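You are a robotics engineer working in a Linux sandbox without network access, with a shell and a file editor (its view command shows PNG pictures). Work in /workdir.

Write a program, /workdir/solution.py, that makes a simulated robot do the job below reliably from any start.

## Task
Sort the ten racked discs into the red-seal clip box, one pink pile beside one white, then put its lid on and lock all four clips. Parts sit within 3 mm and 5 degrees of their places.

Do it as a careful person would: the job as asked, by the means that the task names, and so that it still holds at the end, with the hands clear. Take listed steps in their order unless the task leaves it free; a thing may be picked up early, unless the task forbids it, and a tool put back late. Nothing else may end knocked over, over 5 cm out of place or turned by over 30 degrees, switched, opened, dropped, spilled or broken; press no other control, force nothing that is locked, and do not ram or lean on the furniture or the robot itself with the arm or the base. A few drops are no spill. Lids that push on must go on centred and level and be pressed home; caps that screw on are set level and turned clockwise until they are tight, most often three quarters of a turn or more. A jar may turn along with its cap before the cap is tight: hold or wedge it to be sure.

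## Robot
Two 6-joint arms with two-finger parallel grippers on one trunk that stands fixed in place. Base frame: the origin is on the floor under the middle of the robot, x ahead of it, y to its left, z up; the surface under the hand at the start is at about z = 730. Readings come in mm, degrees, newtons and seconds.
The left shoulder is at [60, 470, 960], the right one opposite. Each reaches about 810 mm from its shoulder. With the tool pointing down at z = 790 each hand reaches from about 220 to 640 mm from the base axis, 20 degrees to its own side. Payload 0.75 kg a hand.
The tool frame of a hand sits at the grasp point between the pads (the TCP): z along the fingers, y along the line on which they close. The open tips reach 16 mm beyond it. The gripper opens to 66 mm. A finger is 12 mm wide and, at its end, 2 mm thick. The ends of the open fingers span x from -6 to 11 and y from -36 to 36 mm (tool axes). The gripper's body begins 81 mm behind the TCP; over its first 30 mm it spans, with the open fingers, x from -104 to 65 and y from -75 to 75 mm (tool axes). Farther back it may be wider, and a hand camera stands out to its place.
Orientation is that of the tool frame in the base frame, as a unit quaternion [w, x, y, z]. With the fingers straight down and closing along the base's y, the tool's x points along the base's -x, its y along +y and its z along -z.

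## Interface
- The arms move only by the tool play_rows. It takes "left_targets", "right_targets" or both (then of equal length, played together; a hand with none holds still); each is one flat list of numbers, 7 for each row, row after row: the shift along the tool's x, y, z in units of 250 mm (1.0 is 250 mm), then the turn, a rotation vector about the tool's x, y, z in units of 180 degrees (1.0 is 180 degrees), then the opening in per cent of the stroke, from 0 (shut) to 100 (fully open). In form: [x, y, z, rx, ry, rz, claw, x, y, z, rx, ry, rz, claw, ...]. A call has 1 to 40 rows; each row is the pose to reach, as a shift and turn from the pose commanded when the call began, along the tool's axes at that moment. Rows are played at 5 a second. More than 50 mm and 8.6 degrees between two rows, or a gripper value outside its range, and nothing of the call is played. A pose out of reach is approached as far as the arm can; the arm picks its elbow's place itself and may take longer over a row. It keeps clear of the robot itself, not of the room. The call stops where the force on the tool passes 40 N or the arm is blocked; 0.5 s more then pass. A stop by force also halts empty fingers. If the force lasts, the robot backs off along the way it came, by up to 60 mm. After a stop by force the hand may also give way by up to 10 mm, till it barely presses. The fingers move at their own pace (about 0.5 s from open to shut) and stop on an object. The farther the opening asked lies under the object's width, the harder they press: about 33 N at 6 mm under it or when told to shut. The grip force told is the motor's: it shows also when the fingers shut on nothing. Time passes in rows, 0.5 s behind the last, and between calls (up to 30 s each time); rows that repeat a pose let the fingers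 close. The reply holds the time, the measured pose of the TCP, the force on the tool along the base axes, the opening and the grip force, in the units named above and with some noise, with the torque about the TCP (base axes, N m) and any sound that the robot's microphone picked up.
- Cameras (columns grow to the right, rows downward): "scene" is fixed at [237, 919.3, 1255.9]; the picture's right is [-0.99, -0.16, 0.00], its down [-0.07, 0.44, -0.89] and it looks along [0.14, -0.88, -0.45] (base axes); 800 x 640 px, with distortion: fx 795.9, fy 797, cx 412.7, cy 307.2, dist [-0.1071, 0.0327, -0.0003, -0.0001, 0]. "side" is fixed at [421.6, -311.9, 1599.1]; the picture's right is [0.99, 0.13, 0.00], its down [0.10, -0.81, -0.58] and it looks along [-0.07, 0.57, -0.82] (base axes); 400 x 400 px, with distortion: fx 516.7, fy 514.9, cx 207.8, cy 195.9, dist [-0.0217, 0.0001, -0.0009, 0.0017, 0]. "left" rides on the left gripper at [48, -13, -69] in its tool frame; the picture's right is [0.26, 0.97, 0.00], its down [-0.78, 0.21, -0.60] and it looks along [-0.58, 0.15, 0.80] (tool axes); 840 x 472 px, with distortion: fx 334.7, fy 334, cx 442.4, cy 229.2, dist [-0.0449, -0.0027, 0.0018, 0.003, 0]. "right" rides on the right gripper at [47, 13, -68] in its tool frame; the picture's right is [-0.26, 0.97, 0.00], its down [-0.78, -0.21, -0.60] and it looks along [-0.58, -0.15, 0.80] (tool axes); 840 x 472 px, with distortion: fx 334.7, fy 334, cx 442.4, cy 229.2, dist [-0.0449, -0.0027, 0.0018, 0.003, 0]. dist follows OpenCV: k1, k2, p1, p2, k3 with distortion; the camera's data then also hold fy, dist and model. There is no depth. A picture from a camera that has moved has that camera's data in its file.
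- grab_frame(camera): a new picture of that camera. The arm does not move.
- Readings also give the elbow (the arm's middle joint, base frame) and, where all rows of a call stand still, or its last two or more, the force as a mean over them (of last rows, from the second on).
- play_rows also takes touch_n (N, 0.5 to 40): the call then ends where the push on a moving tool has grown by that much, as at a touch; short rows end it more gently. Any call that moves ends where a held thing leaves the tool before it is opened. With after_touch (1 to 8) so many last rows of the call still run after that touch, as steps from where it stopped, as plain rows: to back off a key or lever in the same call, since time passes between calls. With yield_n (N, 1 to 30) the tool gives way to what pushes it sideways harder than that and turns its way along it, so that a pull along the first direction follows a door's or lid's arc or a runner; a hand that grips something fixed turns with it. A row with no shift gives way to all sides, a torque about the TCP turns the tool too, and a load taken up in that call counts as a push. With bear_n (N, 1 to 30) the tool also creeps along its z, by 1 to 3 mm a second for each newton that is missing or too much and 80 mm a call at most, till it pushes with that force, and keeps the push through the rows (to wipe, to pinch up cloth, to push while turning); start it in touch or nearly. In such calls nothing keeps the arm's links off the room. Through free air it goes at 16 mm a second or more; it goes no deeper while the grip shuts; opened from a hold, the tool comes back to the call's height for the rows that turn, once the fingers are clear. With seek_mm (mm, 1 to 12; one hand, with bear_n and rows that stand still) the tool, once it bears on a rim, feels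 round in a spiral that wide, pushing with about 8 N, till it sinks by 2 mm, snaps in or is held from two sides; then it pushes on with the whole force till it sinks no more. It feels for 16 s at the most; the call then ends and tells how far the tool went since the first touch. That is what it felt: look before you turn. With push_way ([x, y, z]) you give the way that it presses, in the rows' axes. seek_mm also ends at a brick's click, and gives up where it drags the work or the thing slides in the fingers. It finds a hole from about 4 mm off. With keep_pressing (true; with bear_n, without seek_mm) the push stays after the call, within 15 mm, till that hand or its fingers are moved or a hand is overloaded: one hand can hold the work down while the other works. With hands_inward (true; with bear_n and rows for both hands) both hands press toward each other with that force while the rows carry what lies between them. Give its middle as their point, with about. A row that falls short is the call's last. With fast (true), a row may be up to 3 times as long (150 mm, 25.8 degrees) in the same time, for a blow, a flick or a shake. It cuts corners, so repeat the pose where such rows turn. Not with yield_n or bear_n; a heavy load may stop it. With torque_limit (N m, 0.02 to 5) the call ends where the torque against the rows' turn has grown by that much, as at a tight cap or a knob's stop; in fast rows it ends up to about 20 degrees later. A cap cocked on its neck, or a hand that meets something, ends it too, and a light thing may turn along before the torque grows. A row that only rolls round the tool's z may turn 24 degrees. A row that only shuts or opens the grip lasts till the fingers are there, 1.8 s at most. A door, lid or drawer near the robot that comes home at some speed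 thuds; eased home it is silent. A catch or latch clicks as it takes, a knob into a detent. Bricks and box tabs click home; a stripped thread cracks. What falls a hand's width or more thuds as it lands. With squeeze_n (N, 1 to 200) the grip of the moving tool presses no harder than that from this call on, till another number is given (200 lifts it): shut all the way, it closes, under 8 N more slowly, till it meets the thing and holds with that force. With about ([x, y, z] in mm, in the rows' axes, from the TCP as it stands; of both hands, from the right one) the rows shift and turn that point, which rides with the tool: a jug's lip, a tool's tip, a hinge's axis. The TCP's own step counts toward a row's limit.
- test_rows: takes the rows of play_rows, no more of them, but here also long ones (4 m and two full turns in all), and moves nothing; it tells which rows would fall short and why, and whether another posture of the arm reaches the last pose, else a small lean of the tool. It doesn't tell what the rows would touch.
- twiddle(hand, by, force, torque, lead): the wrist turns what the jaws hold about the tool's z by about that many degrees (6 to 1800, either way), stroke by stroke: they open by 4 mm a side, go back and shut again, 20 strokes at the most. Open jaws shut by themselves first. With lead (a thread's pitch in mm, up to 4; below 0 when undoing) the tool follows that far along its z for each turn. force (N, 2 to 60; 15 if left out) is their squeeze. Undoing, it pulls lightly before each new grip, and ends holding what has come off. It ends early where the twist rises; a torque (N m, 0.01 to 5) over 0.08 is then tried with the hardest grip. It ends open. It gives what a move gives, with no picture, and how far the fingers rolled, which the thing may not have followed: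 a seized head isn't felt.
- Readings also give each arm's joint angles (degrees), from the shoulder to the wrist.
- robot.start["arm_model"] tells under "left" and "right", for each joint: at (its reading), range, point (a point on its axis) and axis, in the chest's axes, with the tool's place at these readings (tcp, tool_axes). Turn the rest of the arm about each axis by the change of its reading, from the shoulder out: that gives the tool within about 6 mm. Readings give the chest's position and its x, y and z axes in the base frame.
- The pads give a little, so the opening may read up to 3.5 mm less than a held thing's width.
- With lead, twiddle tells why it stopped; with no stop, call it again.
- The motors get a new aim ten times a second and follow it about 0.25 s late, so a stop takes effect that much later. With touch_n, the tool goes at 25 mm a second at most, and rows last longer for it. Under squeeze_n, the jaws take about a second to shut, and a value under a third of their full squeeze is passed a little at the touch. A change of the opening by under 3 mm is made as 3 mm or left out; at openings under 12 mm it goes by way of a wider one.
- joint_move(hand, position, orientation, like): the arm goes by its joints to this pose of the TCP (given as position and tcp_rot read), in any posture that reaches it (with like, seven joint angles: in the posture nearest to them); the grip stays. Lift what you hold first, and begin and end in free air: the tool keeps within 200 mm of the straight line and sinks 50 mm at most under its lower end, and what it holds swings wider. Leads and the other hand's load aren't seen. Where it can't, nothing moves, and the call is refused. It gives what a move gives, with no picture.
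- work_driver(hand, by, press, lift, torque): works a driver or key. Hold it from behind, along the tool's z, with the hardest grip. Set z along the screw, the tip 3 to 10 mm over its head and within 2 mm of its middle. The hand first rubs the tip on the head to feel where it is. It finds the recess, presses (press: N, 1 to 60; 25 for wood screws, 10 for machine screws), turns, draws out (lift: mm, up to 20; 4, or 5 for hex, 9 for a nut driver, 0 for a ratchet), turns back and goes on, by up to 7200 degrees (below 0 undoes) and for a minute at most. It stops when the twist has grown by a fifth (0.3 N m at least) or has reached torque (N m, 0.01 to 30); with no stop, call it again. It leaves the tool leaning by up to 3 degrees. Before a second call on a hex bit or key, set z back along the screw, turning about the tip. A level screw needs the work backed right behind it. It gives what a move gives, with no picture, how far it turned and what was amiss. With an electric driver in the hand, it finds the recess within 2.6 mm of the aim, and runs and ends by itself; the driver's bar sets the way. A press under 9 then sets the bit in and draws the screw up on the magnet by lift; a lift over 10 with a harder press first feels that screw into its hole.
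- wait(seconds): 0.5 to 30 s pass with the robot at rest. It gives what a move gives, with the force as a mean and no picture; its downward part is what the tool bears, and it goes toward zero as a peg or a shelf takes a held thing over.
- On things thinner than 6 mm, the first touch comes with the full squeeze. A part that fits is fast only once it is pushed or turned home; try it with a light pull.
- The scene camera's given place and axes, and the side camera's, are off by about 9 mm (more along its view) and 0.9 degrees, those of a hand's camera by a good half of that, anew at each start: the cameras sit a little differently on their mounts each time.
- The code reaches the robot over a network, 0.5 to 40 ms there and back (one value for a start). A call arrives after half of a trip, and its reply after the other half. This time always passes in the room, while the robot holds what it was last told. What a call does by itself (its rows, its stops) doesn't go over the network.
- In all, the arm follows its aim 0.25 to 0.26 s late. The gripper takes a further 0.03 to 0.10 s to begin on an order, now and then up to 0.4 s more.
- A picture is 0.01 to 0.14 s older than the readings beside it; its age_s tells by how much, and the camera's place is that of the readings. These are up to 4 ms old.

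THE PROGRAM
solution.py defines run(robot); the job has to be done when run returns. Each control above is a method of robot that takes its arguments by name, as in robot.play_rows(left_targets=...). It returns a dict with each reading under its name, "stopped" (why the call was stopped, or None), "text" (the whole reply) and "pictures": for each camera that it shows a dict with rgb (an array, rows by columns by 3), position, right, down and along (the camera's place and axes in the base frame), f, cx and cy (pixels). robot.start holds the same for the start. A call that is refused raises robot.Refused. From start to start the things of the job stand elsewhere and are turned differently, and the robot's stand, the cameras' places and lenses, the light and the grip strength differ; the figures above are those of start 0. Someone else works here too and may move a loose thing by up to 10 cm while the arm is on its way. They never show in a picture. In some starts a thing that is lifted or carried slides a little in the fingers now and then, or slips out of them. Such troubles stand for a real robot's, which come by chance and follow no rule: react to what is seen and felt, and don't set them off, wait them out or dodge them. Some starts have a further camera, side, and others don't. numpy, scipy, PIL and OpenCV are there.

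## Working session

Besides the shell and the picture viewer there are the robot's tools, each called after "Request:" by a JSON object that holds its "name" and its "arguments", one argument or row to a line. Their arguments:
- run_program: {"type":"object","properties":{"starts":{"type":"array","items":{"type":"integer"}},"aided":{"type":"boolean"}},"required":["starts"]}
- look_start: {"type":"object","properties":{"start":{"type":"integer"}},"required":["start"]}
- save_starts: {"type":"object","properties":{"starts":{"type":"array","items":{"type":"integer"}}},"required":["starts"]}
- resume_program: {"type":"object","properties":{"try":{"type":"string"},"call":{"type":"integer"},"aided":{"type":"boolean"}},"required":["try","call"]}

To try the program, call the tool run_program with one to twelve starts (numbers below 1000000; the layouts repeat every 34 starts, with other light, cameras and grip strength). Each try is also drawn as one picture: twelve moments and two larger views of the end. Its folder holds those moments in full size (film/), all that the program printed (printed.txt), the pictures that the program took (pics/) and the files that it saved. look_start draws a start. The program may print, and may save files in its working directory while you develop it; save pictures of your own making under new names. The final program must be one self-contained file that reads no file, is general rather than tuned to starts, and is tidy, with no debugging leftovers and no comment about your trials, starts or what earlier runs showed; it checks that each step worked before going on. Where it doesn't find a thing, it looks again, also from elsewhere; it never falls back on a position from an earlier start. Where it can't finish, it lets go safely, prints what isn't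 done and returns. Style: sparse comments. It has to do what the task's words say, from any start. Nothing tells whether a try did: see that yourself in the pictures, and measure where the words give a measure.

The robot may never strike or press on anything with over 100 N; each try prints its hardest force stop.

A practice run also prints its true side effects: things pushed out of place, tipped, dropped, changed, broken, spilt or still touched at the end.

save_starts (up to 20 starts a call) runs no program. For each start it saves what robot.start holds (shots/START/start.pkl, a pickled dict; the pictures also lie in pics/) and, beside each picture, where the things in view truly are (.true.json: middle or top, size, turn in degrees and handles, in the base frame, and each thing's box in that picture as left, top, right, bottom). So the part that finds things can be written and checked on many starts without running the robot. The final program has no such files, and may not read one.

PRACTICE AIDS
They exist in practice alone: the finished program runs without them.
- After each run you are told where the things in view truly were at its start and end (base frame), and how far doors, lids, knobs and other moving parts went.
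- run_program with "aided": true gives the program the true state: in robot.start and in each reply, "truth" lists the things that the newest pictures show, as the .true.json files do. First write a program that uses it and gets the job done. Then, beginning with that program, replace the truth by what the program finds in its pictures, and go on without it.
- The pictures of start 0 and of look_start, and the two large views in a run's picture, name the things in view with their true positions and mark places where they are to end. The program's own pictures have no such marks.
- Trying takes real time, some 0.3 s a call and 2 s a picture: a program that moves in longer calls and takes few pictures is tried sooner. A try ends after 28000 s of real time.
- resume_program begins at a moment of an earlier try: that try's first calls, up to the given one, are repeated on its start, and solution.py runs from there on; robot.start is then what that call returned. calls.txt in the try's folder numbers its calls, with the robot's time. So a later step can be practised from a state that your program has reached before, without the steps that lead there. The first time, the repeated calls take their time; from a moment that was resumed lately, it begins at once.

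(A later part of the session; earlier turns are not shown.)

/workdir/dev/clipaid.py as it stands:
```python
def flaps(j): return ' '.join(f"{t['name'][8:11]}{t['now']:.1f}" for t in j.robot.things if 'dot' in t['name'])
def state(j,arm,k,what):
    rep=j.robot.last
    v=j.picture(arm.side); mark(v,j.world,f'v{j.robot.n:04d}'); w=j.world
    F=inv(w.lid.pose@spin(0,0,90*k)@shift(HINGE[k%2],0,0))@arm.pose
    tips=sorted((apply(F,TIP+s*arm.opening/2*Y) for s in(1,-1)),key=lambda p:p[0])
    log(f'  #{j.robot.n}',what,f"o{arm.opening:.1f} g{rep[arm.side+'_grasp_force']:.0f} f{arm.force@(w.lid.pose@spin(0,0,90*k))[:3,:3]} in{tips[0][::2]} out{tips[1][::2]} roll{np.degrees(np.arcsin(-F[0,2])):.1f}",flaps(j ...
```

```bash
cd /workdir; cat dev/src/60_job.py
```

```text
# ------------------------------------------------------------------- grips

BITE = 18.0
PICKING, LOWERING, PINCHING = 20.0, 28.0, 26.0
FLAP_ARC = ((12, -12), (9.5, -14), (7, -15.5), (5, -16.5), (3, -17.5), (1, -18))
LEANING = np.array([2.2, 1.2, 0.8, 2.0, 0.01, 1.5])
CLIP_TRIES = 4
SURVEY = (("left", 430, 230), ("left", 440, 60), ("left", 360, 20), ("left", 360, 200),
          ("right", 430, -70), ("right", 400, 50))
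SLIDES = sorted(grid((-37, -30, -22, -12, -5, 0, 5, 12, 22, 30, 37), (-18, 0, 18), (0,)), key=norm)[1:]
PILE_END = {"pink": 0, "white": 180}


def disc_grip(D, flip, lean):
    return D @ spin(0, 0, flip) @ spin(0, lean, 0) @ up(DISC_R - BITE) @ DOWN @ shift(*-TIP)


def leaning(pile, way, tilt):
    """The frame at the top of a disc that stands on the pile's edge, by the end wall if way is 0.

    Its z runs down the disc, and its y out of the upper face.
    """
    return pile @ spin(0, 0, way) @ shift(DISC_R - 0.8, 0, 0) @ spin(0, -tilt, 0) @ up(2 * DISC_R) @ spin(0, 0, -90) @ DOWN


def disc_release(pile, height, way, tilt, flip):
    return (pile @ shift(-0.15 * height, 0, height + 1.5) @ inv(pile)
            @ leaning(pile, way, tilt) @ up(DISC_R) @ spin(0, 0, flip))


def letting_down(pile, slope, way, tilt, flip):
    """The tool's pose, opened to LOWERING, at which the disc's top rests on the lower finger at this slope."""
    top = pose(leaning(pile, way, tilt)[:3, :3], leaning(pile, way, 90 - slope)[:3, 3])
    return top @ shift(0, LOWERING / 2 + 1, 8) @ spin(0, 0, flip) @ shift(*-TIP)


def lid_grip(end, side, flip, lean):
    """A pinch across a corner of the lid's ridge, in the lid's frame, with the outer finger the lower."""
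    corner = level(72.8 * end, 45.3 * side, 4.8 * abs(np.sin(np.radians(lean))) - 2.0, np.degrees(np.arctan2(side, end)))
    return corner @ spin(0, 7, 0) @ spin(0, 0, flip) @ DOWN @ spin(0, lean, 0) @ shift(*-TIP)


def hooked(corner, height, pull):
    """The lid over its seat, with the held corner at this height and the opposite one bearing on the rim."""
    far, rise = -np.r_[corner * (LID - 7), 0], (height + 4) / 2
    tilt = np.degrees([-rise / (2 * far[1]), rise / (2 * far[0]), 0])
    return shift(*far + (*pull * corner, -4)) @ spin(*tilt) @ shift(*-far)


def straddle(k, outer, inner, along, flip, lean):
    """The tool's pose in the lid's frame, and its opening, with one tip on the lid and one on flap k.

    The tips' places are measured outward from the flap's hinge.
    """
    out, down = outer[0] - inner, -2 - outer[1]
    middle = shift(HINGE[k % 2] + inner + out / 2, along, -2 - down / 2)
    roll = spin(0, np.degrees(np.arctan2(down, out)), 0) @ up(4.8 * abs(np.sin(np.radians(lean))))
    tool = spin(0, 0, flip) @ DOWN @ spin(0, lean, 0) @ shift(*-TIP)
    return spin(0, 0, 90 * k) @ middle @ roll @ tool, np.hypot(out, down)


# --------------------------------------------------------------------- job

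class Job(Body):
    """The job as a series of steps, each chosen from the state that the last one left."""

    def __init__(self, robot):
        super().__init__(robot)
        self.uncalibrated = list(self.arms.values())
        self.counts = {"pink": 0, "white": 0}
        self.open_clips = {0, 1, 2, 3}
        self.tries = [0] * 4
        self.lid_on = self.inspected = False
        self.last = self.arms["left"]

    def next_step(self):
        world = self.world
        if self.uncalibrated:
            return self.calibrate
        if self.lost:
            return self.survey
        if isinstance(world.disc.parent, Arm):
            return self.lay_disc
        if world.racked:
            return self.pick_disc
        if isinstance(world.lid.parent, Arm):
            return self.lay_lid
        if not self.lid_on:
            return self.pick_lid
        if any(self.tries[k] < CLIP_TRIES for k in self.open_clips):
            return self.lock_clip
        return None if self.inspected else self.inspect

    def progress(self):
        return sum(self.counts.values()) + self.lid_on - len(self.open_clips)

    def work(self):
        best, idle, troubles = self.progress(), 0, 0
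        while self.next_step() and idle < 24 and troubles < 9:
            try:
                self.next_step()()
            except Trouble as trouble:
                print("Trying again:", trouble)
                troubles += 1
                self.withdraw()
            idle += 1
            if self.progress() > best:
                best, idle, troubles = self.progress(), 0, 0
            for arm in self.arms.values():
                arm.whim = 3.0 * troubles
        self.finish()

    def finish(self):
        for arm in sorted(self.arms.values(), key=lambda arm: not self.held(arm)):
            for step in (self.set_down, self.park):
                with contextlib.suppress(Trouble):
                    step(arm)
        missing = 2 * len(SLOTS) - sum(self.counts.values())
        if missing:
            print(f"Not done: {missing} of the discs are not on their piles.")
        if not self.lid_on:
            print("Not done: the lid is not on the box.")
        if self.open_clips:
            print(f"Not done: {len(self.open_clips)} of the clips are not locked.")

    def set_down(self, arm):
        """Lowers what the hand still holds to a free spot on the table and lets it go."""
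        held, options = self.held(arm), []
        if not held:
            return
        for x, y, yaw, flip in grid(range(260, 561, 60), range(-300, 481, 60), range(0, 360, 90), (0, 180)):
            spot = level(x, y, TABLE, yaw)
            T = (spot @ up(10) if held.kind == "lid" else disc_release(spot, 2, 0, 40, flip)) @ inv(held.local)
            options.append((0, [T, up(70) @ T], T))
        best = choose(arm, self.room(arm), options, PINCHING, need=1, ample=2)
        if not best:
            raise Trouble("there is no free spot on the table")
        self.travel(arm, up(70) @ best[1])
        self.straight(arm, best[1], step=6)
        self.grip(arm, PINCHING)
        self.world.place(held, held.pose)
        self.straight(arm, up(70) @ arm.pose)

    def withdraw(self):
        world = self.world
        for arm in self.arms.values():
            if arm.pose[2, 3] < 950:
                with contextlib.suppress(Trouble):
                    self.straight(arm, up(50) @ arm.pose, step=10)
        if not isinstance(world.disc.parent, Arm):
            world.drop_disc()

    # Finding things

    def calibrate(self):
        """Finds how a hand's camera sits, from its own fingers against the wall."""
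        arm = self.uncalibrated[0]
        best = 0, arm.given_mount
        for y, tilt, roll in ((300, 35, 0), (200, 45, 30), (380, 25, -30)):
            self.go(arm, shift(380, y * np.sign(arm.shoulder[1]), 1050) @ DOWN @ spin(0, -tilt, 0) @ spin(0, 0, roll))
            shots = []
            for opening in (22, 44, 66):
                self.grip(arm, opening, 4)
                shots.append((View(arm.side, self.robot.grab_frame(camera=arm.side)["pictures"][arm.side]), arm.opening))
            mount, share = fit_mount(shots, arm.given_mount)
            best = max(best, (share, mount), key=lambda fit: fit[0])
            if share > 0.92:
                break
        self.world.place(self.world.cameras[arm.side], best[1], parent=arm)
        self.uncalibrated.remove(arm)

    def look(self, arm):
        """Takes a picture, and seeks what is no longer in its place. Returns the things seen."""
        world, view = self.world, self.picture(arm.side)
        held = self.held(arm)
        if held:
            world.doubt(held, 0.03 * SLIDING[held.kind])
        seen = world.update(view)
        if held is world.lid and held not in seen and world.follow_slide(view, held):
            seen.append(held)
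        if held is world.disc and world.box in seen:
            self.watch_disc()
        for thing in (world.lid, *world.racks, world.box):
            if thing.parent is None and thing.tracked:
                if thing not in seen and self.seek(view, thing):
                    seen.append(thing)
                thing.misses = 0 if thing in seen else thing.misses + (thing.visible >= 40)
        world.read_colours(view, seen)
        self.view = view
        return seen

    def watch_disc(self):
        """The hand sees its disc edge on, so it takes the scene camera to show a slide in the fingers."""
        world, view = self.world, self.picture("scene")
        if len(world.update(view, world.loose)) >= 2:
            world.follow_slide(view, world.disc, least=3.5)

    def seek(self, view, thing):
        """Looks for a thing near its last place and, in a survey, all over the table."""
        world = self.world
        if thing.local is None:
            return (thing is world.lid or world.lid.local is not None) and world.find(view, thing)
        if (thing.visible >= 50 or self.lost) and world.find(view, thing, thing.pose):
            return True
        if self.lost and thing is world.lid and not self.lid_on:
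            return any(world.find(view, thing, height=TABLE + z) for z in (LID_ON_TABLE, LID_ON_BLOCK, LID_ON_BOX))
        return self.lost and thing.misses >= 2 and world.find(view, thing)

    def viewpoint(self, arm, target, distance, R, opening, tried=()):
        """A free pose, turned about as by R, from which the hand's camera looks down on the target."""
        world, options = self.world, []
        aside = -0.6 * np.sign(world.lid.local[1, 3]) if world.lid.parent is arm else 0
        for tilt, yaw in itertools.product(grid(*[(-30, -15, 0, 15, 30)] * 2, (0,)), range(0, 360, 30)):
            T = sighting(turn(tilt) @ turn(yaw * Z) @ R, world.cameras[arm.side].local, target, distance, aside)
            slant = np.degrees(np.arccos(np.clip(-T[2, 2], -1, 1)))
            cost = norm(tilt) / 10 + min(yaw, 360 - yaw) / 10 + max(slant - 15, 0) / 4
            options.append((cost + 15 * sum(gap(T, old)[1] < 45 for old in tried), [T], T))
        best = choose(arm, self.room(arm), options, max(arm.opening, opening or 0), need=8, ample=20)

    def survey(self):
        """Looks over the whole table with both hands."""
        world, seen = self.world, set()
        wanted = {world.box, world.lid, *(disc.rack for disc in world.racked)}
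        wanted = {thing for thing in wanted if thing.parent is None and thing.tracked}
        for distance, yaw in ((420, 0), (360, 30), (450, -30)):
            for side, x, y in SURVEY:
                arm = self.arms[side]
                opening = None if self.held(arm) else STROKE
                T = self.viewpoint(arm, (x, y, TABLE), distance, turn(yaw * Z) @ DOWN[:3, :3], opening)
                if T is not None:
                    self.travel(arm, T, opening)
                    now = self.look(arm)
                    seen.update(now)
                    if world.block_pose is None and world.lid in now:
                        world.find_wall(self.view)
            if all(thing in seen and thing.misses < 2 for thing in wanted):
                break
        else:
            raise Trouble("not everything was found on the table")
        self.lost = False
        if world.block_pose is None:
            world.block_pose = world.lid.pose @ up(-LID_ON_BLOCK)
            if not world.wall_score:
                world.place(world.wall, shift(world.lid.pose[0, 3] + 75, 0, TABLE))

    def sight(self, arm, thing, R, opening=None):
        """Looks at a thing from above with the tool turned about as by R; if need be, from other places."""
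        tried = []
        for distance in (220, 290, 360, 260):
            target = thing.pose[:3, 3] + (BOX[2] if thing is self.world.box else 0) * Z
            T = self.viewpoint(arm, target, distance, R, opening, tried)
            if T is not None:
                tried.append(T)
                self.travel(arm, T, opening)
                seen = self.look(arm)
                if thing in seen and thing.count >= 35:
                    return seen
        self.lost = True
        raise Trouble(f"the {thing.kind} is not where it was")

    def arrive(self, arm, goal, thing, opening=None, signs=()):
        """Travels to goal(), over a thing, and makes sure that the thing is still there."""
        aimed = goal()
        self.travel(arm, aimed, opening)
        if not {thing, *signs} & set(self.look(arm)):
            self.sight(arm, thing, aimed[:3, :3])
            if gap(aimed, goal())[0] < 15:
                self.travel(arm, goal())
                self.look(arm)
        if gap(aimed, goal())[0] >= 15:
            raise Trouble(f"the {thing.kind} has moved")

    def approach(self, arm, goal, heights, wanted=()):
        """Comes down to goal(0) in stages, and corrects the aim from a picture at each."""
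        for height in heights:
            self.straight(arm, goal(height), step=10)
            self.nudge(arm, goal(height), within=1.2, tries=2)
            aimed, seen = goal(height), self.look(arm)
            if wanted and not set(wanted) & set(seen):
                raise Trouble(f"the {wanted[0].kind} was lost from sight")
            if gap(aimed, goal(height))[0] > 8:
                raise Trouble("the aim has shifted")
        self.nudge(arm, goal(heights[-1]))

    def slide(self, thing, reachable):
        """Slides a thing a little, by both fingertips on its top, to where reachable() holds."""
        world, start = self.world, thing.local
        for move in SLIDES:
            move = move + 4 * unit(move)
            thing.local = shift(*move) @ start
            allowed = (thing is world.lid or norm(thing.slid + move) < 45) and not crowded(world, thing)
            thing.local = shift(*move - 4 * unit(move)) @ start
            helps = allowed and reachable()
            thing.local = start
            if helps:
                break
        else:
            raise Trouble(f"no arm reaches far enough at the {thing.kind}")
        spots = [(0, 0, -2)] if thing is world.lid else [(0, y, RACK[2]) for y in (-18, 18, -54, 54)]
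        grips = [level(*spot, yaw) @ DOWN @ shift(*-TIP) for spot in spots for yaw in range(0, 360, 30)]
        options = [(0, [start @ G, shift(*move) @ start @ G, up(45) @ start @ G], G) for G in grips]
        room = Room(world, [thing, *(t for t in world.loose if t.parent is thing)])
        choices = [(*best, arm) for arm in self.arms.values() if (best := choose(arm, room, options, 40))]
        if not choices:
            raise Trouble(f"no arm reaches the {thing.kind}")
        _, grip, arm = min(choices, key=lambda choice: choice[0])
        self.arrive(arm, lambda: up(45) @ thing.pose @ grip, thing, 40)
        start, force = thing.pose, -10 * Z + 4 * unit(move)
        self.straight(arm, start @ grip, step=6)
        commands = [arm.bearing(shift(*share * move) @ start @ grip, force) for share in np.linspace(0, 1, 10)]
        self.push(arm, commands, [40] * len(commands))
        self.straight(arm, up(45) @ arm.pose, step=9)
< truncated lines 316-383 >
...mpty")

    def hand_over(self, giver):
        """Passes the disc to the other hand, in the air between the two."""
        world, choices = self.world, []
        taker = next(arm for arm in self.arms.values() if arm is not giver)
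        sign, room = np.sign(giver.shoulder[1]), Room(world)
        held = shift(*world.disc.local[:3, 3])
        for y, yaw in itertools.product((-40, 0, 40), (-15, 0, 15)):
            centre = level(360, y, 930, 90 + yaw)
            gives = [(0, [T], T) for T in (centre @ spin(0, 60 * sign, 0) @ spin(0, 0, flip) @ DOWN @ inv(held)
                                           for flip in (0, 180))]
            takes = [(0, [G, G @ up(-70)], G) for G in (disc_grip(centre, 0, -60 * sign),
                                                        disc_grip(centre, 180, 60 * sign))]
            give, take = choose(giver, room, gives, 26), choose(taker, room, takes, 30)
            if give and take:
                choices.append((give[0] + take[0], give[1], take[1]))
        if not choices:
            raise Trouble("the hands cannot meet")
        _, give, take = min(choices, key=lambda choice: choice[0])
        grip = inv(give @ world.disc.local) @ take
        self.travel(giver, give)
        self.look(giver)

        def goal(back):
            return world.disc.pose @ grip @ up(-back)

        self.go(taker, goal(70), 30)
        self.look(taker)
        self.approach(taker, goal, (30, 0), [world.disc])
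        self.take_disc(taker)
        self.grip(giver, 26)
        self.straight(giver, giver.pose @ up(-60), step=12)
        self.look(taker)

    def lay_disc(self):
        world = self.world
        arm, colour = world.disc.parent, world.current.colour
        best = self.plan_lay(arm, colour, world.disc.local)
        if not best:
            return self.hand_over(arm)

        def goal(height=75):
            return disc_release(world.box.pose @ self.pile_frame(colour), height, *best[1]) @ inv(world.disc.local)

        self.arrive(arm, goal, world.box)
        if world.current.colour != colour:
            return
        self.approach(arm, goal, (20, 0), [world.box, *world.piles.values()])
        R, (way, tilt, flip) = arm.pose[:3, :3], best[1]
        pile = world.box.pose @ self.pile_frame(colour)
        aside = shift(np.clip(TIP[0] - world.disc.local[0, 3], -4, 4), 0, 0)
        rise = DISC_PITCH * (max(self.counts.values()) - self.counts[colour])
        slopes = np.linspace(74 - tilt, np.degrees(np.arcsin((13 + rise) / (2 * DISC_R))), 6)
        top = self.pile_frame(colour) @ up(DISC_T / 2) @ spin(90, 0, 0)
        self.grip(arm, 9, 2)
        self.counts[colour] += 1
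        world.place(world.disc, inv(world.box.pose) @ leaning(pile, way, 90 - slopes[-1]) @ up(DISC_R), LEANING, world.box)
        self.straight(arm, *[letting_down(pile, slope, way, tilt, flip) @ aside for slope in slopes],
                      step=6, opening=LOWERING)
        self.steer_disc(arm, pile @ spin(0, 0, way))
        world.drop_disc()
        world.place(world.piles[colour], top, (3, 0.2, 3, 0.2, 0.01, 0.2), world.box)
        back = arm.pose @ up(-14)
        self.straight(arm, back, step=5, rest=0)
        self.straight(arm, up(60) @ back, step=20)
        self.sight(arm, world.box, R, STROKE)

    def steer_disc(self, arm, pile):
        """Rolls a disc that leans on the finger along the end wall, till it is over the middle of its pile."""
        world = self.world
        pile = inv(world.box.pose) @ pile
        for _ in range(3):
            if world.disc not in self.look(arm):
                return
            frame = world.box.pose @ pile
            disc, finger = ((inv(frame) @ T)[1, 3] for T in (world.disc.pose, arm.pose @ shift(*TIP)))
            move = np.clip(-2 * disc, 2 * (disc - finger - 6), 2 * (disc - finger + 6))
            if abs(disc) < 0.7 or move * disc > -0.5:
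                return
            self.straight(arm, shift(*move * frame[:3, 1]) @ arm.pose, step=2, rest=2)
            world.place(world.disc, shift(*move / 2 * pile[:3, 1]) @ world.disc.local, 0.6 * LEANING, world.box)

    # Lid

    def lid_seat(self, half_turn):
        return self.world.box.pose @ spin(0, 0, half_turn) @ up(LID_ON_BOX)

    def lid_misfit(self):
        """How far the lid's highest corner lies above its seat."""
        corners = grid((-1, 1), (-1, 1), (0,)) * (*LID - 5, 1)
        return apply(self.world.lid.pose, corners)[:, 2].max() - TABLE - LID_ON_BOX

    def plan_seating(self, arm, room, held):
        corner, options = np.sign(apply(inv(held), TIP)[:2]), []
        for half_turn in (0, 180):
            low, high = (self.lid_seat(half_turn) @ hooked(corner, h, 0) @ inv(held) for h in (3, 20))
            options.append((0, [low, high, up(35) @ high], (half_turn, corner)))
        return choose(arm, room, options, PINCHING)

    def plan_lid(self, arm):
        world, options = self.world, []
        rooms = Room(world, [world.lid, world.box]), Room(world, [world.lid])
        for plan in itertools.product((1, -1), (1, -1), (90, -90), range(-30, 31, 10)):
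            grip = lid_grip(*plan)
            cost = abs(plan[3]) / 3 + 8 * (inv(grip)[1, 3] * arm.given_mount[1, 3] > 0)
            G = world.lid.pose @ grip
            pick = choose(arm, rooms[int(world.lid.height < TABLE + BOX[2])], [(cost, [G, up(50) @ G], 0)], PINCHING)
            lay = pick and self.plan_seating(arm, rooms[0], inv(grip))
            if lay:
                options.append((pick[0] + lay[0], arm, plan))
        return options

    def pick_lid(self):
        world = self.world
        options = [option for arm in self.arms.values() for option in self.plan_lid(arm)]
        if not options:
            raise Trouble("no arm reaches both the lid and the box")
        _, arm, plan = min(options, key=lambda option: option[0])

        def goal(height=50):
            return up(height) @ world.lid.pose @ lid_grip(*plan)

        self.arrive(arm, goal, world.lid, PINCHING)
        self.approach(arm, goal, (24, 9), [world.lid])
        for height in (5, 2, 0):
            self.nudge(arm, goal(height), within=0.3, tries=1)
        self.send(arm, [arm.command] * 6, [23, 20, 17, 0, 0, 0])
        if not 8 < arm.opening < 20:
            self.grip(arm, PINCHING)
            raise Trouble("the fingers missed the lid's ridge")
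        if world.lid.height == TABLE + LID_ON_BLOCK:
            world.block_pose = world.lid.pose @ up(-LID_ON_BLOCK)
        self.lid_slides(arm)
        world.box.tracked = True
        self.straight(arm, up(15) @ arm.pose, step=4, rest=0)
        self.straight(arm, up(40) @ arm.pose, step=10, rest=2)
        self.look(arm)

    def lid_slides(self, arm):
        """The lid is in the fingers, and may have turned about the pinch."""
        world = self.world
        local = inv(arm.pose) @ world.lid.pose
        world.place(world.lid, local, (0.3,) * 6, arm)
        A = adjoint(shift(*-TIP) @ local)
        world.cover[world.block[world.lid], world.block[world.lid]] += A @ np.diag(np.square((1.5, 0.8, 0.6, 4, 4, 3))) @ A.T

    def lay_lid(self):
        """Hooks the lid's far corner over the rim, draws it back against the box and lets the rest down."""
        world = self.world
        arm = world.lid.parent
        best = self.plan_seating(arm, Room(world, [world.box]), world.lid.local)
        if not best:
            raise Trouble("the box is out of the arm's reach")
        half_turn, corner = best[1]

        def goal(lift, height=20, pull=-3.5):
            return up(lift) @ self.lid_seat(half_turn) @ hooked(corner, height, pull) @ inv(world.lid.local)

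        before = world.box.pose
        for yaw in (0, 40, -40, 80):
            seen = self.sight(arm, world.box, turn(yaw * Z) @ goal(0, 3)[:3, :3])
            if world.lid in seen and world.lid.share > 0.85:
                break
            world.doubt(world.lid, 0.5 * SLIDING["lid"])
        if gap(before, world.box.pose)[0] > 10:
            raise Trouble("the box has moved")
        self.travel(arm, goal(35))
        self.look(arm)
        self.approach(arm, goal, (16,), [world.lid])
        self.snaps = 0
        for stage in ((8, 20, -3.5), (0, 20, -3.5), (0, 20, 3), (0, 12, 3.7), (0, 7, 4.2), (0, 3, 4.5)):
            self.straight(arm, goal(*stage), step=3)
            self.nudge(arm, goal(*stage), within=0.8, tries=1)
        self.grip(arm, PINCHING - 2)
        world.place(world.lid, self.lid_seat(half_turn) @ shift(*3.5 * corner, 1), (3, 3, 3, 2, 2, 2))
        world.doubt(world.box, 4 * RESTING)
        world.lid.height, world.box.tracked = TABLE + LID_ON_BOX, False
        for pile in world.piles.values():
            pile.tracked = False
        self.straight(arm, up(40) @ arm.pose, step=8)
        if not self.lid_seated(arm) and not any(self.rub_lid(arm, radius) for radius in (4, 6)):
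            raise Trouble("the lid is not seated")
        self.lid_on = True
        world.place(world.lid, level(*world.lid.pose[:2, 3], world.lid.height, heading(world.lid.pose)), RESTING)
        world.place(world.box, up(-LID_ON_BOX), parent=world.lid)

    def lid_seated(self, arm):
        """The lid snaps as it drops over the rim, and then lies low and level."""
        for yaw in (0, 60):
            self.sight(arm, self.world.lid, turn(yaw * Z) @ arm.pose[:3, :3], STROKE)
        return self.lid_misfit() < (2.2 if self.snaps else 0.5)

    def rub_lid(self, arm, radius):
        """Circles a lid that rests on the rim under both fingertips. Returns whether that has seated it."""
        world = self.world
        grips = [level(0, 0, -1, yaw) @ DOWN @ shift(*-TIP) for yaw in (90, -90)]

        def middle():
            off = (heading(world.box.pose) - heading(world.lid.pose) + 90) % 180 - 90
            return level(*world.lid.pose[:2, 3], TABLE + LID_ON_BOX, heading(world.lid.pose)), np.clip(off, -4, 4)

        options = [(0, [middle()[0] @ G, up(45) @ middle()[0] @ G], G) for G in grips]
        best = choose(arm, Room(world, [world.lid, world.box]), options, 60)
        if not best or self.lid_misfit() > 9:
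            return False
        self.arrive(arm, lambda: up(45) @ middle()[0] @ best[1], world.lid, 60)
        (L, off), angles = middle(), np.radians(np.arange(0, 720, 20))
        self.straight(arm, up(2) @ L @ best[1], step=6)
        circles = [level(radius * np.cos(a), radius * np.sin(a), 0, off + 0.75 * radius * np.sin(2.5 * a)) for a in angles]
        for part in ([np.eye(4)] * 3, circles[:18], circles[18:] + [np.eye(4)] * 2):
            self.push(arm, [arm.bearing(L @ T @ best[1], -4 * Z) for T in part], [60] * len(part))
        self.straight(arm, up(45) @ arm.pose, step=9)
        world.doubt(world.lid, (3, 3, 2, 1, 1, 2))
        return self.lid_seated(arm)

    # Clips

    def plan_clips(self):
        """Ways to lock the open clips, as (cost, arm, clip, plan)."""
        world, choices = self.world, []
        L, room = world.lid.pose, Room(world, [world.lid, world.box])
        for arm, k in itertools.product(self.arms.values(), (k for k in self.open_clips if self.tries[k] < CLIP_TRIES)):
            spread, options = FLAP_HALF[k % 2] - 22, []
            for plan in itertools.product((-48, -38), (0, -spread, spread), (90, -90), range(-40, 41, 10)):
                (first, wide), (last, narrow) = (straddle(k, outer, *plan) for outer in (FLAP_ARC[0], FLAP_ARC[-1]))
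                cost = (48 + plan[0]) / 10 + abs(plan[1]) / 8 + abs(plan[3]) / 5
                options.append((cost, [L @ last @ up(-45), L @ last, L @ first, up(45) @ L @ first], plan))
            best = choose(arm, room, options, (50, 50, 62, 62))
            if best:
                choices.append((best[0] + 4 * (arm is not self.last) + 20 * self.tries[k], arm, k, best[1]))
        return choices

    def squeeze_flap(self, arm, k, plan):
        """One finger holds the lid down while the other folds the flap and squeezes it. Returns whether it clicked."""
        L, clicks = self.world.lid.pose, self.clicks
        outward = (L @ spin(0, 0, 90 * k))[:3, 0]

        def stage(outer, inner, press):
            grip, width = straddle(k, outer, inner, *plan[1:])
            return arm.bearing(L @ grip, -press * (Z + (12 - outer[0]) / 90 * outward)), width

        commands, widths = zip(*(stage(outer, plan[0], press) for outer, press in
                                 zip(FLAP_ARC[:1] * 2 + FLAP_ARC, (5, 10, 14, 17, 20, 20, 20, 20))))
        with contextlib.suppress(Trouble):
            self.push(arm, commands + commands[-1:] * 3, [*widths, *widths[-1] - np.array([3, 6, 6])])
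            for depth, press in ((20, 22), (21.5, 24), (22.5, 25)):
                if self.clicks == clicks:
                    inner = 2 - np.sqrt(max(arm.opening, 32) ** 2 - (depth - 2) ** 2)
                    command = stage((2, -depth), inner, press)[0]
                    self.push(arm, [(arm.command + command) / 2] + [command] * 2, [arm.opening - 6.5] * 3)
        # Opening the fingers now would jerk the box and scatter the piles.
        with contextlib.suppress(Trouble):
            self.push(arm, np.linspace(arm.command, arm.bearing(arm.pose, 0 * Z), 7)[1:], [arm.asked] * 6)
        return self.clicks > clicks

    def lock_clip(self):
        world, choices = self.world, self.plan_clips()
        if not choices:
            return self.slide(world.lid, self.plan_clips)
        _, arm, k, plan = min(choices, key=lambda choice: choice[0])
        self.last = arm
        grip, width = straddle(k, FLAP_ARC[0], *plan)

        def goal(height=45):
            return up(height) @ world.lid.pose @ grip

        self.arrive(arm, goal, world.lid, width)
        self.approach(arm, goal, (24,), [world.lid])
        self.straight(arm, goal(0), step=4)
        self.tries[k] += 1
        self.inspected = False
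        world.doubt(world.lid, 4 * RESTING)
        if self.squeeze_flap(arm, k, plan):
            self.open_clips.remove(k)
        self.straight(arm, arm.pose @ up(-45), step=9)
        self.look(arm)
        if k in self.open_clips:
            raise Trouble("a clip did not click")

    def inspect(self):
        """Looks down on the box to see that no flap has sprung open again."""
        world, arm, hazes = self.world, self.last, {k: [] for k in range(4)}
        for yaw in (0, 60, -60, 120, -120):
            self.sight(arm, world.lid, turn(yaw * Z) @ DOWN[:3, :3], STROKE)
            for k, seen in hazes.items():
                haze = flap_haze(self.view, world.lid.pose, k, world.wall.pose)
                seen += [] if haze is None else [haze]
            if min(map(len, hazes.values())) >= 2:
                break
        for k, seen in hazes.items():
            if sum(haze > 0.18 for haze in seen) >= max(2, len(seen) / 2):
                self.open_clips.add(k)
                self.tries[k] = max(self.tries[k], CLIP_TRIES - 2)
        self.inspected = True


def run(robot):
    Job(robot).work()
```

```bash
cd /workdir; sed -n 108,136p runs/059_start96/log.txt | cut -c1-330; ls runs/059_start96 | head -20; sed -n 268,316p runs/059_start96/calls.txt | cut -c1-220
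```

```text
  scene#254 r0:89/89 r1:35/97 box:147/159 lid:157/160 disc:37/38 slide [-0. -0. -0.]
  #253 r t0.5 o0.4 corr[ 0.4 -0.4 -0.2] !r0:89/89 !r1:35/97 box:147/159 lid:157/160 disc:37/38 P:46/46 Ebox[-1.9 -7.6 -1.5] Elid[ -1.4 -11.1  -1.1] held[ 5.1 -0.  35.2 -0.1] inbox[ 43.4  -5.2 115.8] err[-0.1  0.9 -1.2]
  scene#259 r0:89/89 r1:28/82 box:143/152 lid:155/160 disc:27/36 slide [-0. -0. -0.]
  #258 r t0.5 o0.4 corr[-0.1 -0.2 -0.2] !r0:89/89 !r1:28/82 box:143/152 lid:155/160 disc:27/36 P:32/32 Ebox[-1.9 -7.5 -1.5] Elid[ -1.4 -11.1  -1.1] held[ 5.2 -0.1 35.2 -0.1] inbox[51.7 -1.2 60.1] err[ 0.5  0.9 -0.9]
  scene#264 r0:89/89 r1:23/69 box:135/144 lid:157/160 disc:22/43 slide [-0. -0. -0.]
  #263 r t0.5 o0.4 corr[0.  0.1 0.2] !r0:89/89 !r1:23/69 box:135/144 lid:157/160 disc:22/43 P:27/27 Ebox[-2.  -7.6 -1.4] Elid[ -1.5 -11.2  -1.1] held[ 5.2 -0.1 35.2 -0.1] inbox[55.1 -0.4 43.7] err[-0.4  0.3 -1.3]
  #270 r t0.1 o27.6 corr[-0.5  0.3 -0.1] r0:25/41 box:35/44 lid:52/68 disc:46/46 P:22/25 Ebox[-1.5 -7.6 -1.4] Elid[ -1.3 -11.2  -1.1] LEAN[35.7 -1.  14.1] slope9 finger0.7 true[37.2 -1.2 15. ]T171
  #272 r t0.1 o27.6 corr[ 0.1 -0.  -0.1] r0:24/40 box:26/42 lid:45/63 disc:46/46 P:26/29 Ebox[-1.4 -7.6 -1.4] Elid[ -1.2 -11.2  -1.1] LEAN[35.8 -0.5 13. ] slope7 finger2.0 true[36.2 -1.  13. ]T173
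  #276 r t0.1 o65.5 corr[ 0.4  0.  -0.1] r0:91/92 box:132/136 lid:108/108 P:59/60 Ebox[-1.4 -7.7 -1.5] Elid[ -1.2 -11.2  -1.1]
  true piles [35.5  1.1  3. ] [35.2 -0.9  4. ] [35.4  0.1  6. ] [36.2 -1.   7. ] [35.4  0.1  9. ] [36.1 -2.  10. ]
  est piles [array([35.7, -1.3])]
== #276 pick_disc t=330 wall=630,14,-0.9,s13 0.01 0.02 0.01 0.03
  #278 r t0.1 o19.6 corr[-0.4  0.4 -0.2] r0:36/45 r1:48/49 box:43/55 lid:62/68 disc:38/38 P:26/26 Ebox[-1.5 -7.6 -1.5] Elid[ -1.3 -11.2  -1.1]
  #282 r t0.1 o19.6 corr[-0.1  0.2  0.1] !r0:19/34 r1:33/34 box:43/56 lid:56/63 disc:38/38 P:26/27 Ebox[-1.6 -7.8 -1.5] Elid[ -1.4 -11.4  -1.2]
  #285 r t0.1 o19.6 corr[-0.   0.   0.1] !r0:0/15 r1:31/32 box:40/56 lid:27/27 disc:38/38 P:26/27 Ebox[-1.7 -7.8 -1.5] Elid[ -1.4 -11.4  -1.2]
  #292 r t0.1 o0.4 corr[ 0.1 -0.  -0.1] r1:54/54 disc:26/30 held[ 1.6 -0.1 34.4 -0.3]
== #292 lay_disc t=348 wall=630,13,-0.9,s13 0.01 0.02 0.02 0.01
  plan white (np.float64(4.4844499985276425), (0, 8, 0))
  scene#295 r0:89/89 r1:38/102 box:153/159 lid:158/160 disc:34/36 slide [-0.  0.  0.]
  #294 r t0.6 o0.4 corr[-0.3 -0.1 -0.1] !r0:89/89 !r1:38/102 box:153/159 lid:158/160 disc:34/36 P:55/60 Ebox[-1.7 -7.6 -1.7] Elid[ -1.5 -11.5  -1.2] held[ 1.2  0.1 34.5  0.1] inbox[-53.5   0.1 113.8] err[-0.9  0.8 -1.2]
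  scene#300 r0:89/89 r1:34/89 box:142/151 lid:157/160 disc:16/35 slide [-0.  0.  0.]
  #299 r t0.8 o0.4 corr[0.3 0.  0.1] !r0:89/89 !r1:34/89 box:142/151 !lid:157/160 disc:16/35 P:41/41 Ebox[-1.8 -7.5 -1.7] held[ 1.1  0.3 34.7  0.1] inbox[-61.5  -0.8  55.5] err[-0.7  0.8 -1.5]
  scene#305 r0:89/89 r1:33/73 box:132/140 lid:158/160 disc:7/36 slide [0. 0. 0.]
  #304 r t0.7 o0.4 corr[-0.2  0.1  0.2] !r0:89/89 !r1:33/73 box:132/140 !lid:158/160 disc:7/36 P:41/41 Ebox[-1.8 -7.5 -1.7] held[ 0.9  0.3 34.7  0.3] inbox[-65.    3.4  42.2] err[-0.8  0.4 -0.8]
  #311 r t0.1 o27.6 corr[-0.1  0.2  0.2] !r0:9/10 box:20/26 !disc:11/41 !P:0/26 Ebox[ 5.1 -6.6 -0.8] LEAN[-36.3   0.   13.2] slope18 finger-3.9 true[-36.5  -1.6  11. ]T12
  #315 r t0.4 o65.5 corr[-0.  -0.5 -0.2] r0:86/87 box:140/140 lid:77/78 !P:4/60 !W:25/60 Ebox[-1.8 -7.4 -0.9] Elid[ -1.4 -11.3  -1.1]
  true piles [-36.5  -1.6  11. ]T12 [ 1.  -0.1  3. ] [ 0.7 -2.1  4. ] [ 1.9 -1.2  6. ] [ 1.7 -2.2  7. ] [ 1.9 -1.2  8. ] [ 1.6 -3.2 10. ]
  est piles [array([35.9, -1.5]), array([-35.3,   0. ])]
== #315 pick_disc t=374 wall=630,13,-0.9,s13 0.01 0.02 0.02
calls.txt
film
film.png
l0026.pkl
l0028.pkl
l0030.pkl
l0032.pkl
l0035.pkl
l0037.pkl
l0040.pkl
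l0044.pkl
l0047.pkl
l0054.pkl
l0056.pkl
l0061.pkl
l0066.pkl
l0073.pkl
l0075.pkl
l0079.pkl
l0081.pkl
268 321.0 s play_rows
269 324.1 s play_rows
270 324.2 s grab_frame
271 325.6 s play_rows
272 325.6 s grab_frame
273 326.9 s play_rows
274 328.4 s play_rows
275 330.4 s play_rows
276 330.5 s grab_frame
277 332.9 s play_rows
278 332.9 s grab_frame
279 334.8 s play_rows
280 335.9 s play_rows
281 337.1 s play_rows
282 337.1 s grab_frame
283 338.6 s play_rows
284 339.7 s play_rows
285 339.8 s grab_frame
286 341.0 s play_rows
287 342.2 s play_rows
288 343.3 s play_rows
289 344.9 s play_rows
290 346.4 s play_rows
291 348.0 s play_rows
292 348.0 s grab_frame
293 351.1 s play_rows
294 351.1 s grab_frame
295 351.2 s grab_frame
296 353.8 s play_rows
297 354.9 s play_rows
298 356.1 s play_rows
299 356.1 s grab_frame
300 356.2 s grab_frame
301 358.1 s play_rows
302 359.3 s play_rows
303 360.4 s play_rows
304 360.4 s grab_frame
305 360.6 s grab_frame
306 362.4 s play_rows
307 363.6 s play_rows
308 364.7 s play_rows
309 365.9 s play_rows
310 369.0 s play_rows
311 369.0 s grab_frame
312 370.4 s play_rows
313 371.8 s play_rows
314 373.8 s play_rows
315 373.8 s grab_frame
316 377.1 s play_rows
```

```bash
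cd /workdir; sed -n 314,386p dev/src/60_job.py
```

```text
        self.push(arm, commands, [40] * len(commands))
        self.straight(arm, up(45) @ arm.pose, step=9)
        world.place(thing, shift(*move) @ start, 6 * RESTING)
        self.sight(arm, thing, arm.pose[:3, :3])
        thing.slid += thing.pose[:3, 3] - start[:3, 3]

    # Discs

    def pile_frame(self, colour):
        """The frame on top of a pile, with x toward its end of the box."""
        return spin(0, 0, PILE_END[colour]) @ shift(PILE_X, 0, BOX_FLOOR + DISC_PITCH * self.counts[colour])

    def plan_pick(self, arm, room, disc):
        options, seated, drawn = [], disc.drawn(0), up(45) @ disc.drawn(30)
        for plan in itertools.product((0, 180), range(-70, 71, 10)):
            G = disc_grip(seated, *plan)
            options.append((abs(plan[1]) / 15, [G, up(75) @ G, disc_grip(drawn, *plan)], plan))
        return choose(arm, room, options, PICKING, need=3)

    def plan_lay(self, arm, colour, held):
        pile, options = self.world.box.pose @ self.pile_frame(colour), []
        for plan in itertools.product((0, -15, 15, -30, 30), range(0, 41, 8), (0, 180)):
            poses = [disc_release(pile, h, *plan) @ inv(held) for h in (75, 0)] + [letting_down(pile, 16, *plan)]
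            options.append((abs(plan[0]) / 3 + abs(plan[1] - 26) / 6, poses, plan))
        return choose(arm, Room(self.world), options, (2, 2, LOWERING), need=2, ample=7)

    def choose_disc(self):
        world, choices, room = self.world, [], Room(self.world)
        lays = {(arm, colour): self.plan_lay(arm, colour, shift(*TIP + (DISC_R - BITE) * Z))
                for arm in self.arms.values() for colour in self.counts}
        for arm, disc in itertools.product(self.arms.values(), world.racked):
            pick, lay = self.plan_pick(arm, room, disc), lays[arm, disc.colour]
            if pick:
                choices.append((pick[0] + (lay[0] if lay else 30) + 4 * (arm is not self.last), arm, disc, pick[1]))
        return choices and min(choices, key=lambda choice: choice[0])[1:]

    def within_reach(self, rack):
        room = Room(self.world)
        return all(any(self.plan_pick(arm, room, disc) for arm in self.arms.values())
                   for disc in self.world.racked if disc.rack is rack)

    def take_disc(self, arm):
        self.grip(arm, 0, 4)
        centre = (inv(arm.pose) @ self.world.disc.pose)[:3, 3] * (1, 0, 1)
        self.world.place(self.world.disc, shift(*centre), (1.5, 0.4, 1.0, 0.6, 0.01, 0.6), arm)

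    def pick_disc(self):
        world, choice = self.world, self.choose_disc()
        if not choice:
            rack = world.racked[0].rack
            return self.slide(rack, lambda: self.within_reach(rack))
        arm, disc, plan = choice
        self.last, world.current = arm, disc
        world.place(world.disc, disc.seat, (1.5, 1, 0.5, 1.5, 0.01, 0.8), disc.rack)

        def goal(height=75):
            tip = apply(disc_grip(world.disc.pose, *plan), TIP) + height * Z
            return pose(disc_grip(disc.drawn(0), *plan)[:3, :3], tip) @ shift(*-TIP)

        self.arrive(arm, goal, disc.rack, PICKING, [world.disc])
        self.approach(arm, goal, (28, 0), [world.disc, disc.rack])
        self.take_disc(arm)
        world.racked.remove(disc)
        hold = inv(disc.drawn(0)) @ arm.pose
        self.straight(arm, *[disc.drawn(height) @ hold for height in (5, 10, 15, 21, 30)], step=10, rest=0)
        self.straight(arm, up(45) @ arm.pose, step=20, rest=2)
        if world.disc not in self.look(arm) and arm.opening < 0.1:
            world.racked.append(disc)
            world.drop_disc()
            raise Trouble("the fingers came up empty")

    def hand_over(self, giver):
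        """Passes the disc to the other hand, in the air between the two."""
```

```bash
cd /workdir; ls runs/059_start96 | grep -E "030|031|029"; ls runs/059_start96/pics | sed -n 1,400p | grep -E "^(29|30|31)"; cat dev/tile.py; cat dev/mk.sh; grep -n "Ebox" dev/*.py | head -3
```

```text
l0030.pkl
l0292.pkl
l0294.pkl
l0299.pkl
l0304.pkl
l0311.pkl
l0315.pkl
l0317.pkl
l0319.pkl
s0292.pkl
s0315.pkl
v0030.jpg
v0292.jpg
v0294.jpg
v0299.jpg
v0304.jpg
v0311.jpg
v0315.jpg
v0317.jpg
v0319.jpg
w0295.jpg
w0295.pkl
w0300.jpg
w0300.pkl
w0305.jpg
w0305.pkl
292_right.json
292_right.png
293_scene.json
293_scene.png
299_right.json
299_right.png
301_right.json
301_right.png
305_right.json
305_right.png
308_right.json
308_right.png
312_right.json
312_right.png
315_right.json
315_right.png
import sys,cv2,numpy as np
# tile.py scale ncols gamma files...
sc=float(sys.argv[1]); nc=int(sys.argv[2]); g=float(sys.argv[3]); ims=[]
for f in sys.argv[4:]:
    crop=None
    if '@' in f: f,c=f.split('@'); crop=[int(x) for x in c.split(',')]
    im=cv2.imread(f)
    if crop: im=im[crop[1]:crop[3],crop[0]:crop[2]]
    im=(255*(im/255.)**g).astype(np.uint8)
    im=cv2.resize(im,None,fx=sc,fy=sc,interpolation=cv2.INTER_AREA if sc<1 else cv2.INTER_CUBIC)
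    cv2.putText(im,f.split('/')[-1][:-4],(5,15),0,0.5,(0,255,255),1); ims.append(im)
H=max(i.shape[0] for i in ims); W=max(i.shape[1] for i in ims)
ims=[cv2.copyMakeBorder(i,0,H-i.shape[0],0,W-i.shape[1],0) for i in ims]
while len(ims)%nc: ims.append(ims[0]*0)
cv2.imwrite('/workdir/dev/m.png',np.vstack([np.hstack(ims[i:i+nc]) for i in range(0,len(ims),nc)]))
#!/bin/bash
cd /workdir; cat dev/src/*.py dev/aid.py dev/clipaid.py dev/$1.py > solution.py
```

```bash
cd /workdir; R=runs/059_start96; python3 dev/tile.py 0.8 2 0.8 $R/v0304.jpg $R/v0311.jpg $R/v0315.jpg $R/w0305.jpg; cat dev/aid.py | head -120
```

```text
import re,pickle,time,sys,types,os,traceback
np.set_printoptions(precision=1,suppress=True,linewidth=200)
_m=types.ModuleType('sol'); sys.modules['sol']=_m
def _register():
    for _n,_c in list(globals().items()):
        if isinstance(_c,type) and _c.__module__ in(__name__,'sol','builtins') and _n in('Arm','World','Thing','Disc','Job','Dbg','E','View','Trouble'):
            _c.__module__='sol'; setattr(_m,_n,_c)
_log=open('log.txt','w',buffering=1)
def log(*a): print(*a,file=_log)
def truth(rep):
    t=rep.get('truth',[]); return t['things'] if isinstance(t,dict) else t
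class Proxy:
    def __init__(s,r,n=0): s._r=r; s.n=n; s.t=0; s.pic=0; s.reply=r.start; s.things=[]; s.known={re.sub(r'[-\d.]+','',l)[:25] for l in r.start['text'].split('\n')}
    def __getattr__(s,k):
        a=getattr(s._r,k)
        if k in('start','Refused'): return a
        def call(*x,**kw):
            s.n+=1; rep=a(*x,**kw); s.reply=rep; s.t=rep.get("time_s",s.t)
            if k=='grab_frame': s.things=truth(rep); s.pic+=1
            extra=[l[:200] for l in rep['text'].split('\n') if 'heard' in l or re.sub(r'[-\d.]+','',l)[:25] not in s.known]
            s.known|={re.sub(r'[-\d.]+','',l)[:25] for l in extra}
            if extra or rep['stopped']: log(f'   #{s.n}',k,rep['stopped'],extra)
            return rep
        return call
def mark(view,world,name,seen=()):
    im=(255*(np.clip(view.rgb[:,:,::-1],0,255)/255.)**.7).astype(np.uint8).copy()
    for t in world.things:
        if t.local is None or not t.tracked: continue
        uv=view.pixels(apply(t.pose,world.outline(view,t).points))
        for p in uv[view.shows(uv)] if len(uv) else ():
            if abs(p).max()<2000: cv2.circle(im,(int(p[0]*16),int(p[1]*16)),12,(0,255,0) if t in seen else (0,0,255),-1,cv2.LINE_AA,4)
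    cv2.imwrite(name+'.jpg',im,[1,88])
def terr(T,t): return np.r_[T[:2,3]-t['centre'][:2],(heading(T)-t['yaw']+90)%180-90]
class Done(Exception): pass
class Dbg(Job):
    def lid_misfit(s):
        m=super().lid_misfit(); log('  misfit',np.round(m,1),untwist(inv(s.world.box.pose)@s.world.lid.pose),[(t['centre'],t['yaw'],t['tilt']) for t in s.robot.things if t['name'].startswith('red-seal')]); return m
    most=7; stop_at=None
    def names(s):
        w=s.world; return {w.racks[0]:'r0',w.racks[1]:'r1',w.box:'box',w.lid:'lid',w.disc:'disc',w.piles['pink']:'P',w.piles['white']:'W',w.wall:'wall'}
    def save(s,name):
        r=s.robot; s.robot=None; v=s.__dict__.pop('view',None); s.pic=r.pic; s.truth=r.things; _register(); pickle.dump(s,open(name+'.pkl','wb')); s.robot=r; s.view=v
    def look(s,arm,*a,**k):
        s.save(f'l{s.robot.n+1:04d}')
        s.ln=s.robot.n+1; b=arm.pose; t=time.process_time(); seen=super().look(arm,*a,**k); t=time.process_time()-t; s.report(arm,b,seen,t); return seen
    def watch_disc(s):
        w=s.world; n=s.robot.n+1; s.save(f'w{n:04d}'); th=s.robot.things; b=w.disc.local.copy(); pic=Job.picture; vs=[]
        def p(name): vs.append(pic(s,name)); return vs[-1]
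        s.picture=p; super().watch_disc(); del s.picture
        mark(vs[0],w,f'w{n:04d}',[t for t in w.things if t.share>.55]); s.robot.things=th
        log(f'  scene#{n}',' '.join(f'{s.names()[x]}:{x.count}/{x.visible}' for x in [*w.loose,w.disc]),'slide',w.disc.local[:3,3]-b[:3,3])
    def report(s,arm,b,seen,t):
        w=s.world; n=s.ln; mark(s.view,w,f'v{n:04d}',seen); N=s.names()
        o=f'  #{n} {arm.side[0]} t{t:.1f} o{arm.opening:.1f} corr{arm.pose[:3,3]-b[:3,3]} '+' '.join(f"{'' if x in seen else '!'}{N[x]}:{x.count}/{x.visible}" for x in w.things if x.local is not None and x.tracked and (x.visible>=10 or x in seen))
        for x,nm in((w.box,'red-seal clip box'),(w.lid,'red-seal lid')):
            for tr in s.robot.things:
                if tr['name']==nm and x.local is not None and x in seen: o+=f' E{N[x]}{terr(x.pose,tr)}'
        if isinstance(w.disc.parent,Arm): o+=f' held{untwist(w.disc.local)[:4]}'
        B=s.true_box()
        if isinstance(w.disc.parent,Arm) and B is not None and norm(w.disc.pose[:2,3]-B[:2,3])<100:
            e=(inv(w.box.pose)@w.disc.pose)[:3,3]; ds=[apply(inv(B),t['centre']) for t in s.robot.things if t['name']=='greeting disc']
            if ds: o+=f' inbox{e} err{e-min(ds,key=lambda d:norm(d-e))}'
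        if w.disc.parent is w.box and B is not None:
            e=w.disc.local[:3,3]; ds=[(apply(inv(B),t['centre']),t['tilt']) for t in s.robot.things if t['name']=='greeting disc' and 3<t['tilt']<177 and t['centre'][2]<765]
            o+=f' LEAN{e} slope{np.degrees(np.arccos(abs(w.disc.pose[2,1]))):.0f} finger{apply(inv(w.box.pose)@arm.pose,TIP)[1]:.1f} true'+' '.join(f'{p}T{t}' for p,t in ds)
        if isinstance(w.lid.parent,Arm): o+=f' heldlid{w.lid.local[:3,3]} tilt{np.degrees(w.lid.pose[2,:2])}'
        log(o)
    def next_step(s):
        f=super().next_step()
        if f is None: return None
        if f.__name__==s.stop_at: s.save(f's{s.robot.n:04d}'); log('stop',s.robot.n); raise Done()
        def step():
            r=s.robot; s.save(f's{r.n:04d}')
            w=s.world
            log(f'== #{r.n} {f.__name__} t={r.t:.0f} wall={w.wall.pose[0,3]:.0f},{w.wall.pose[1,3]:.0f},{heading(w.wall.pose):.1f},s{w.wall_score:.0f}',' '.join(f'{d.red/max(d.weight,1):.2f}' for d in w.racked+[w.current]*bool(w.current)))
            try: f()
            except Trouble as e:
                log('TROUBLE',e); s.nt=getattr(s,'nt',0)+1
                if s.nt>=s.most: raise Done()
                raise
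            s.after(f.__name__)
        return step
    def true_box(s):
        B=[t for t in s.robot.things if t['name']=='red-seal clip box']
        if not B or s.world.box.local is None: return None
        B=level(*B[0]['centre'][:2],TABLE,B[0]['yaw'])
        return B@spin(0,0,180) if B[:,0]@s.world.box.pose[:,0]<0 else B
    def plan_lay(s,arm,colour,held):
        b=super().plan_lay(arm,colour,held)
        if s.world.disc.parent is arm: log('  plan',colour,b)
        return b
    def after(s,name):
        w=s.world; B=s.true_box()
        if name=='lay_disc' and B is not None:
            ds=[(apply(inv(B),t['centre']),t['tilt']) for t in s.robot.things if t['name']=='greeting disc']
            log('  true piles',' '.join(f'{p}'+('' if t in(0,180) else f'T{t}') for p,t in sorted(ds,key=lambda d:(d[0][0]>0,d[0][2])) if abs(p[0])<75 and abs(p[1])<50))
        if name=='lay_disc': log('  est piles',[p.local[:2,3] for p in w.piles.values() if p.local is not None])
def revive(robot,path):
    _register(); j=pickle.load(open(path,'rb')); j.robot=Proxy(robot,int(path[-8:-4])); return j
def guarded(f):
    try: f()
    except Done: pass
    except Exception: log(traceback.format_exc()); print(traceback.format_exc()[-900:])
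```

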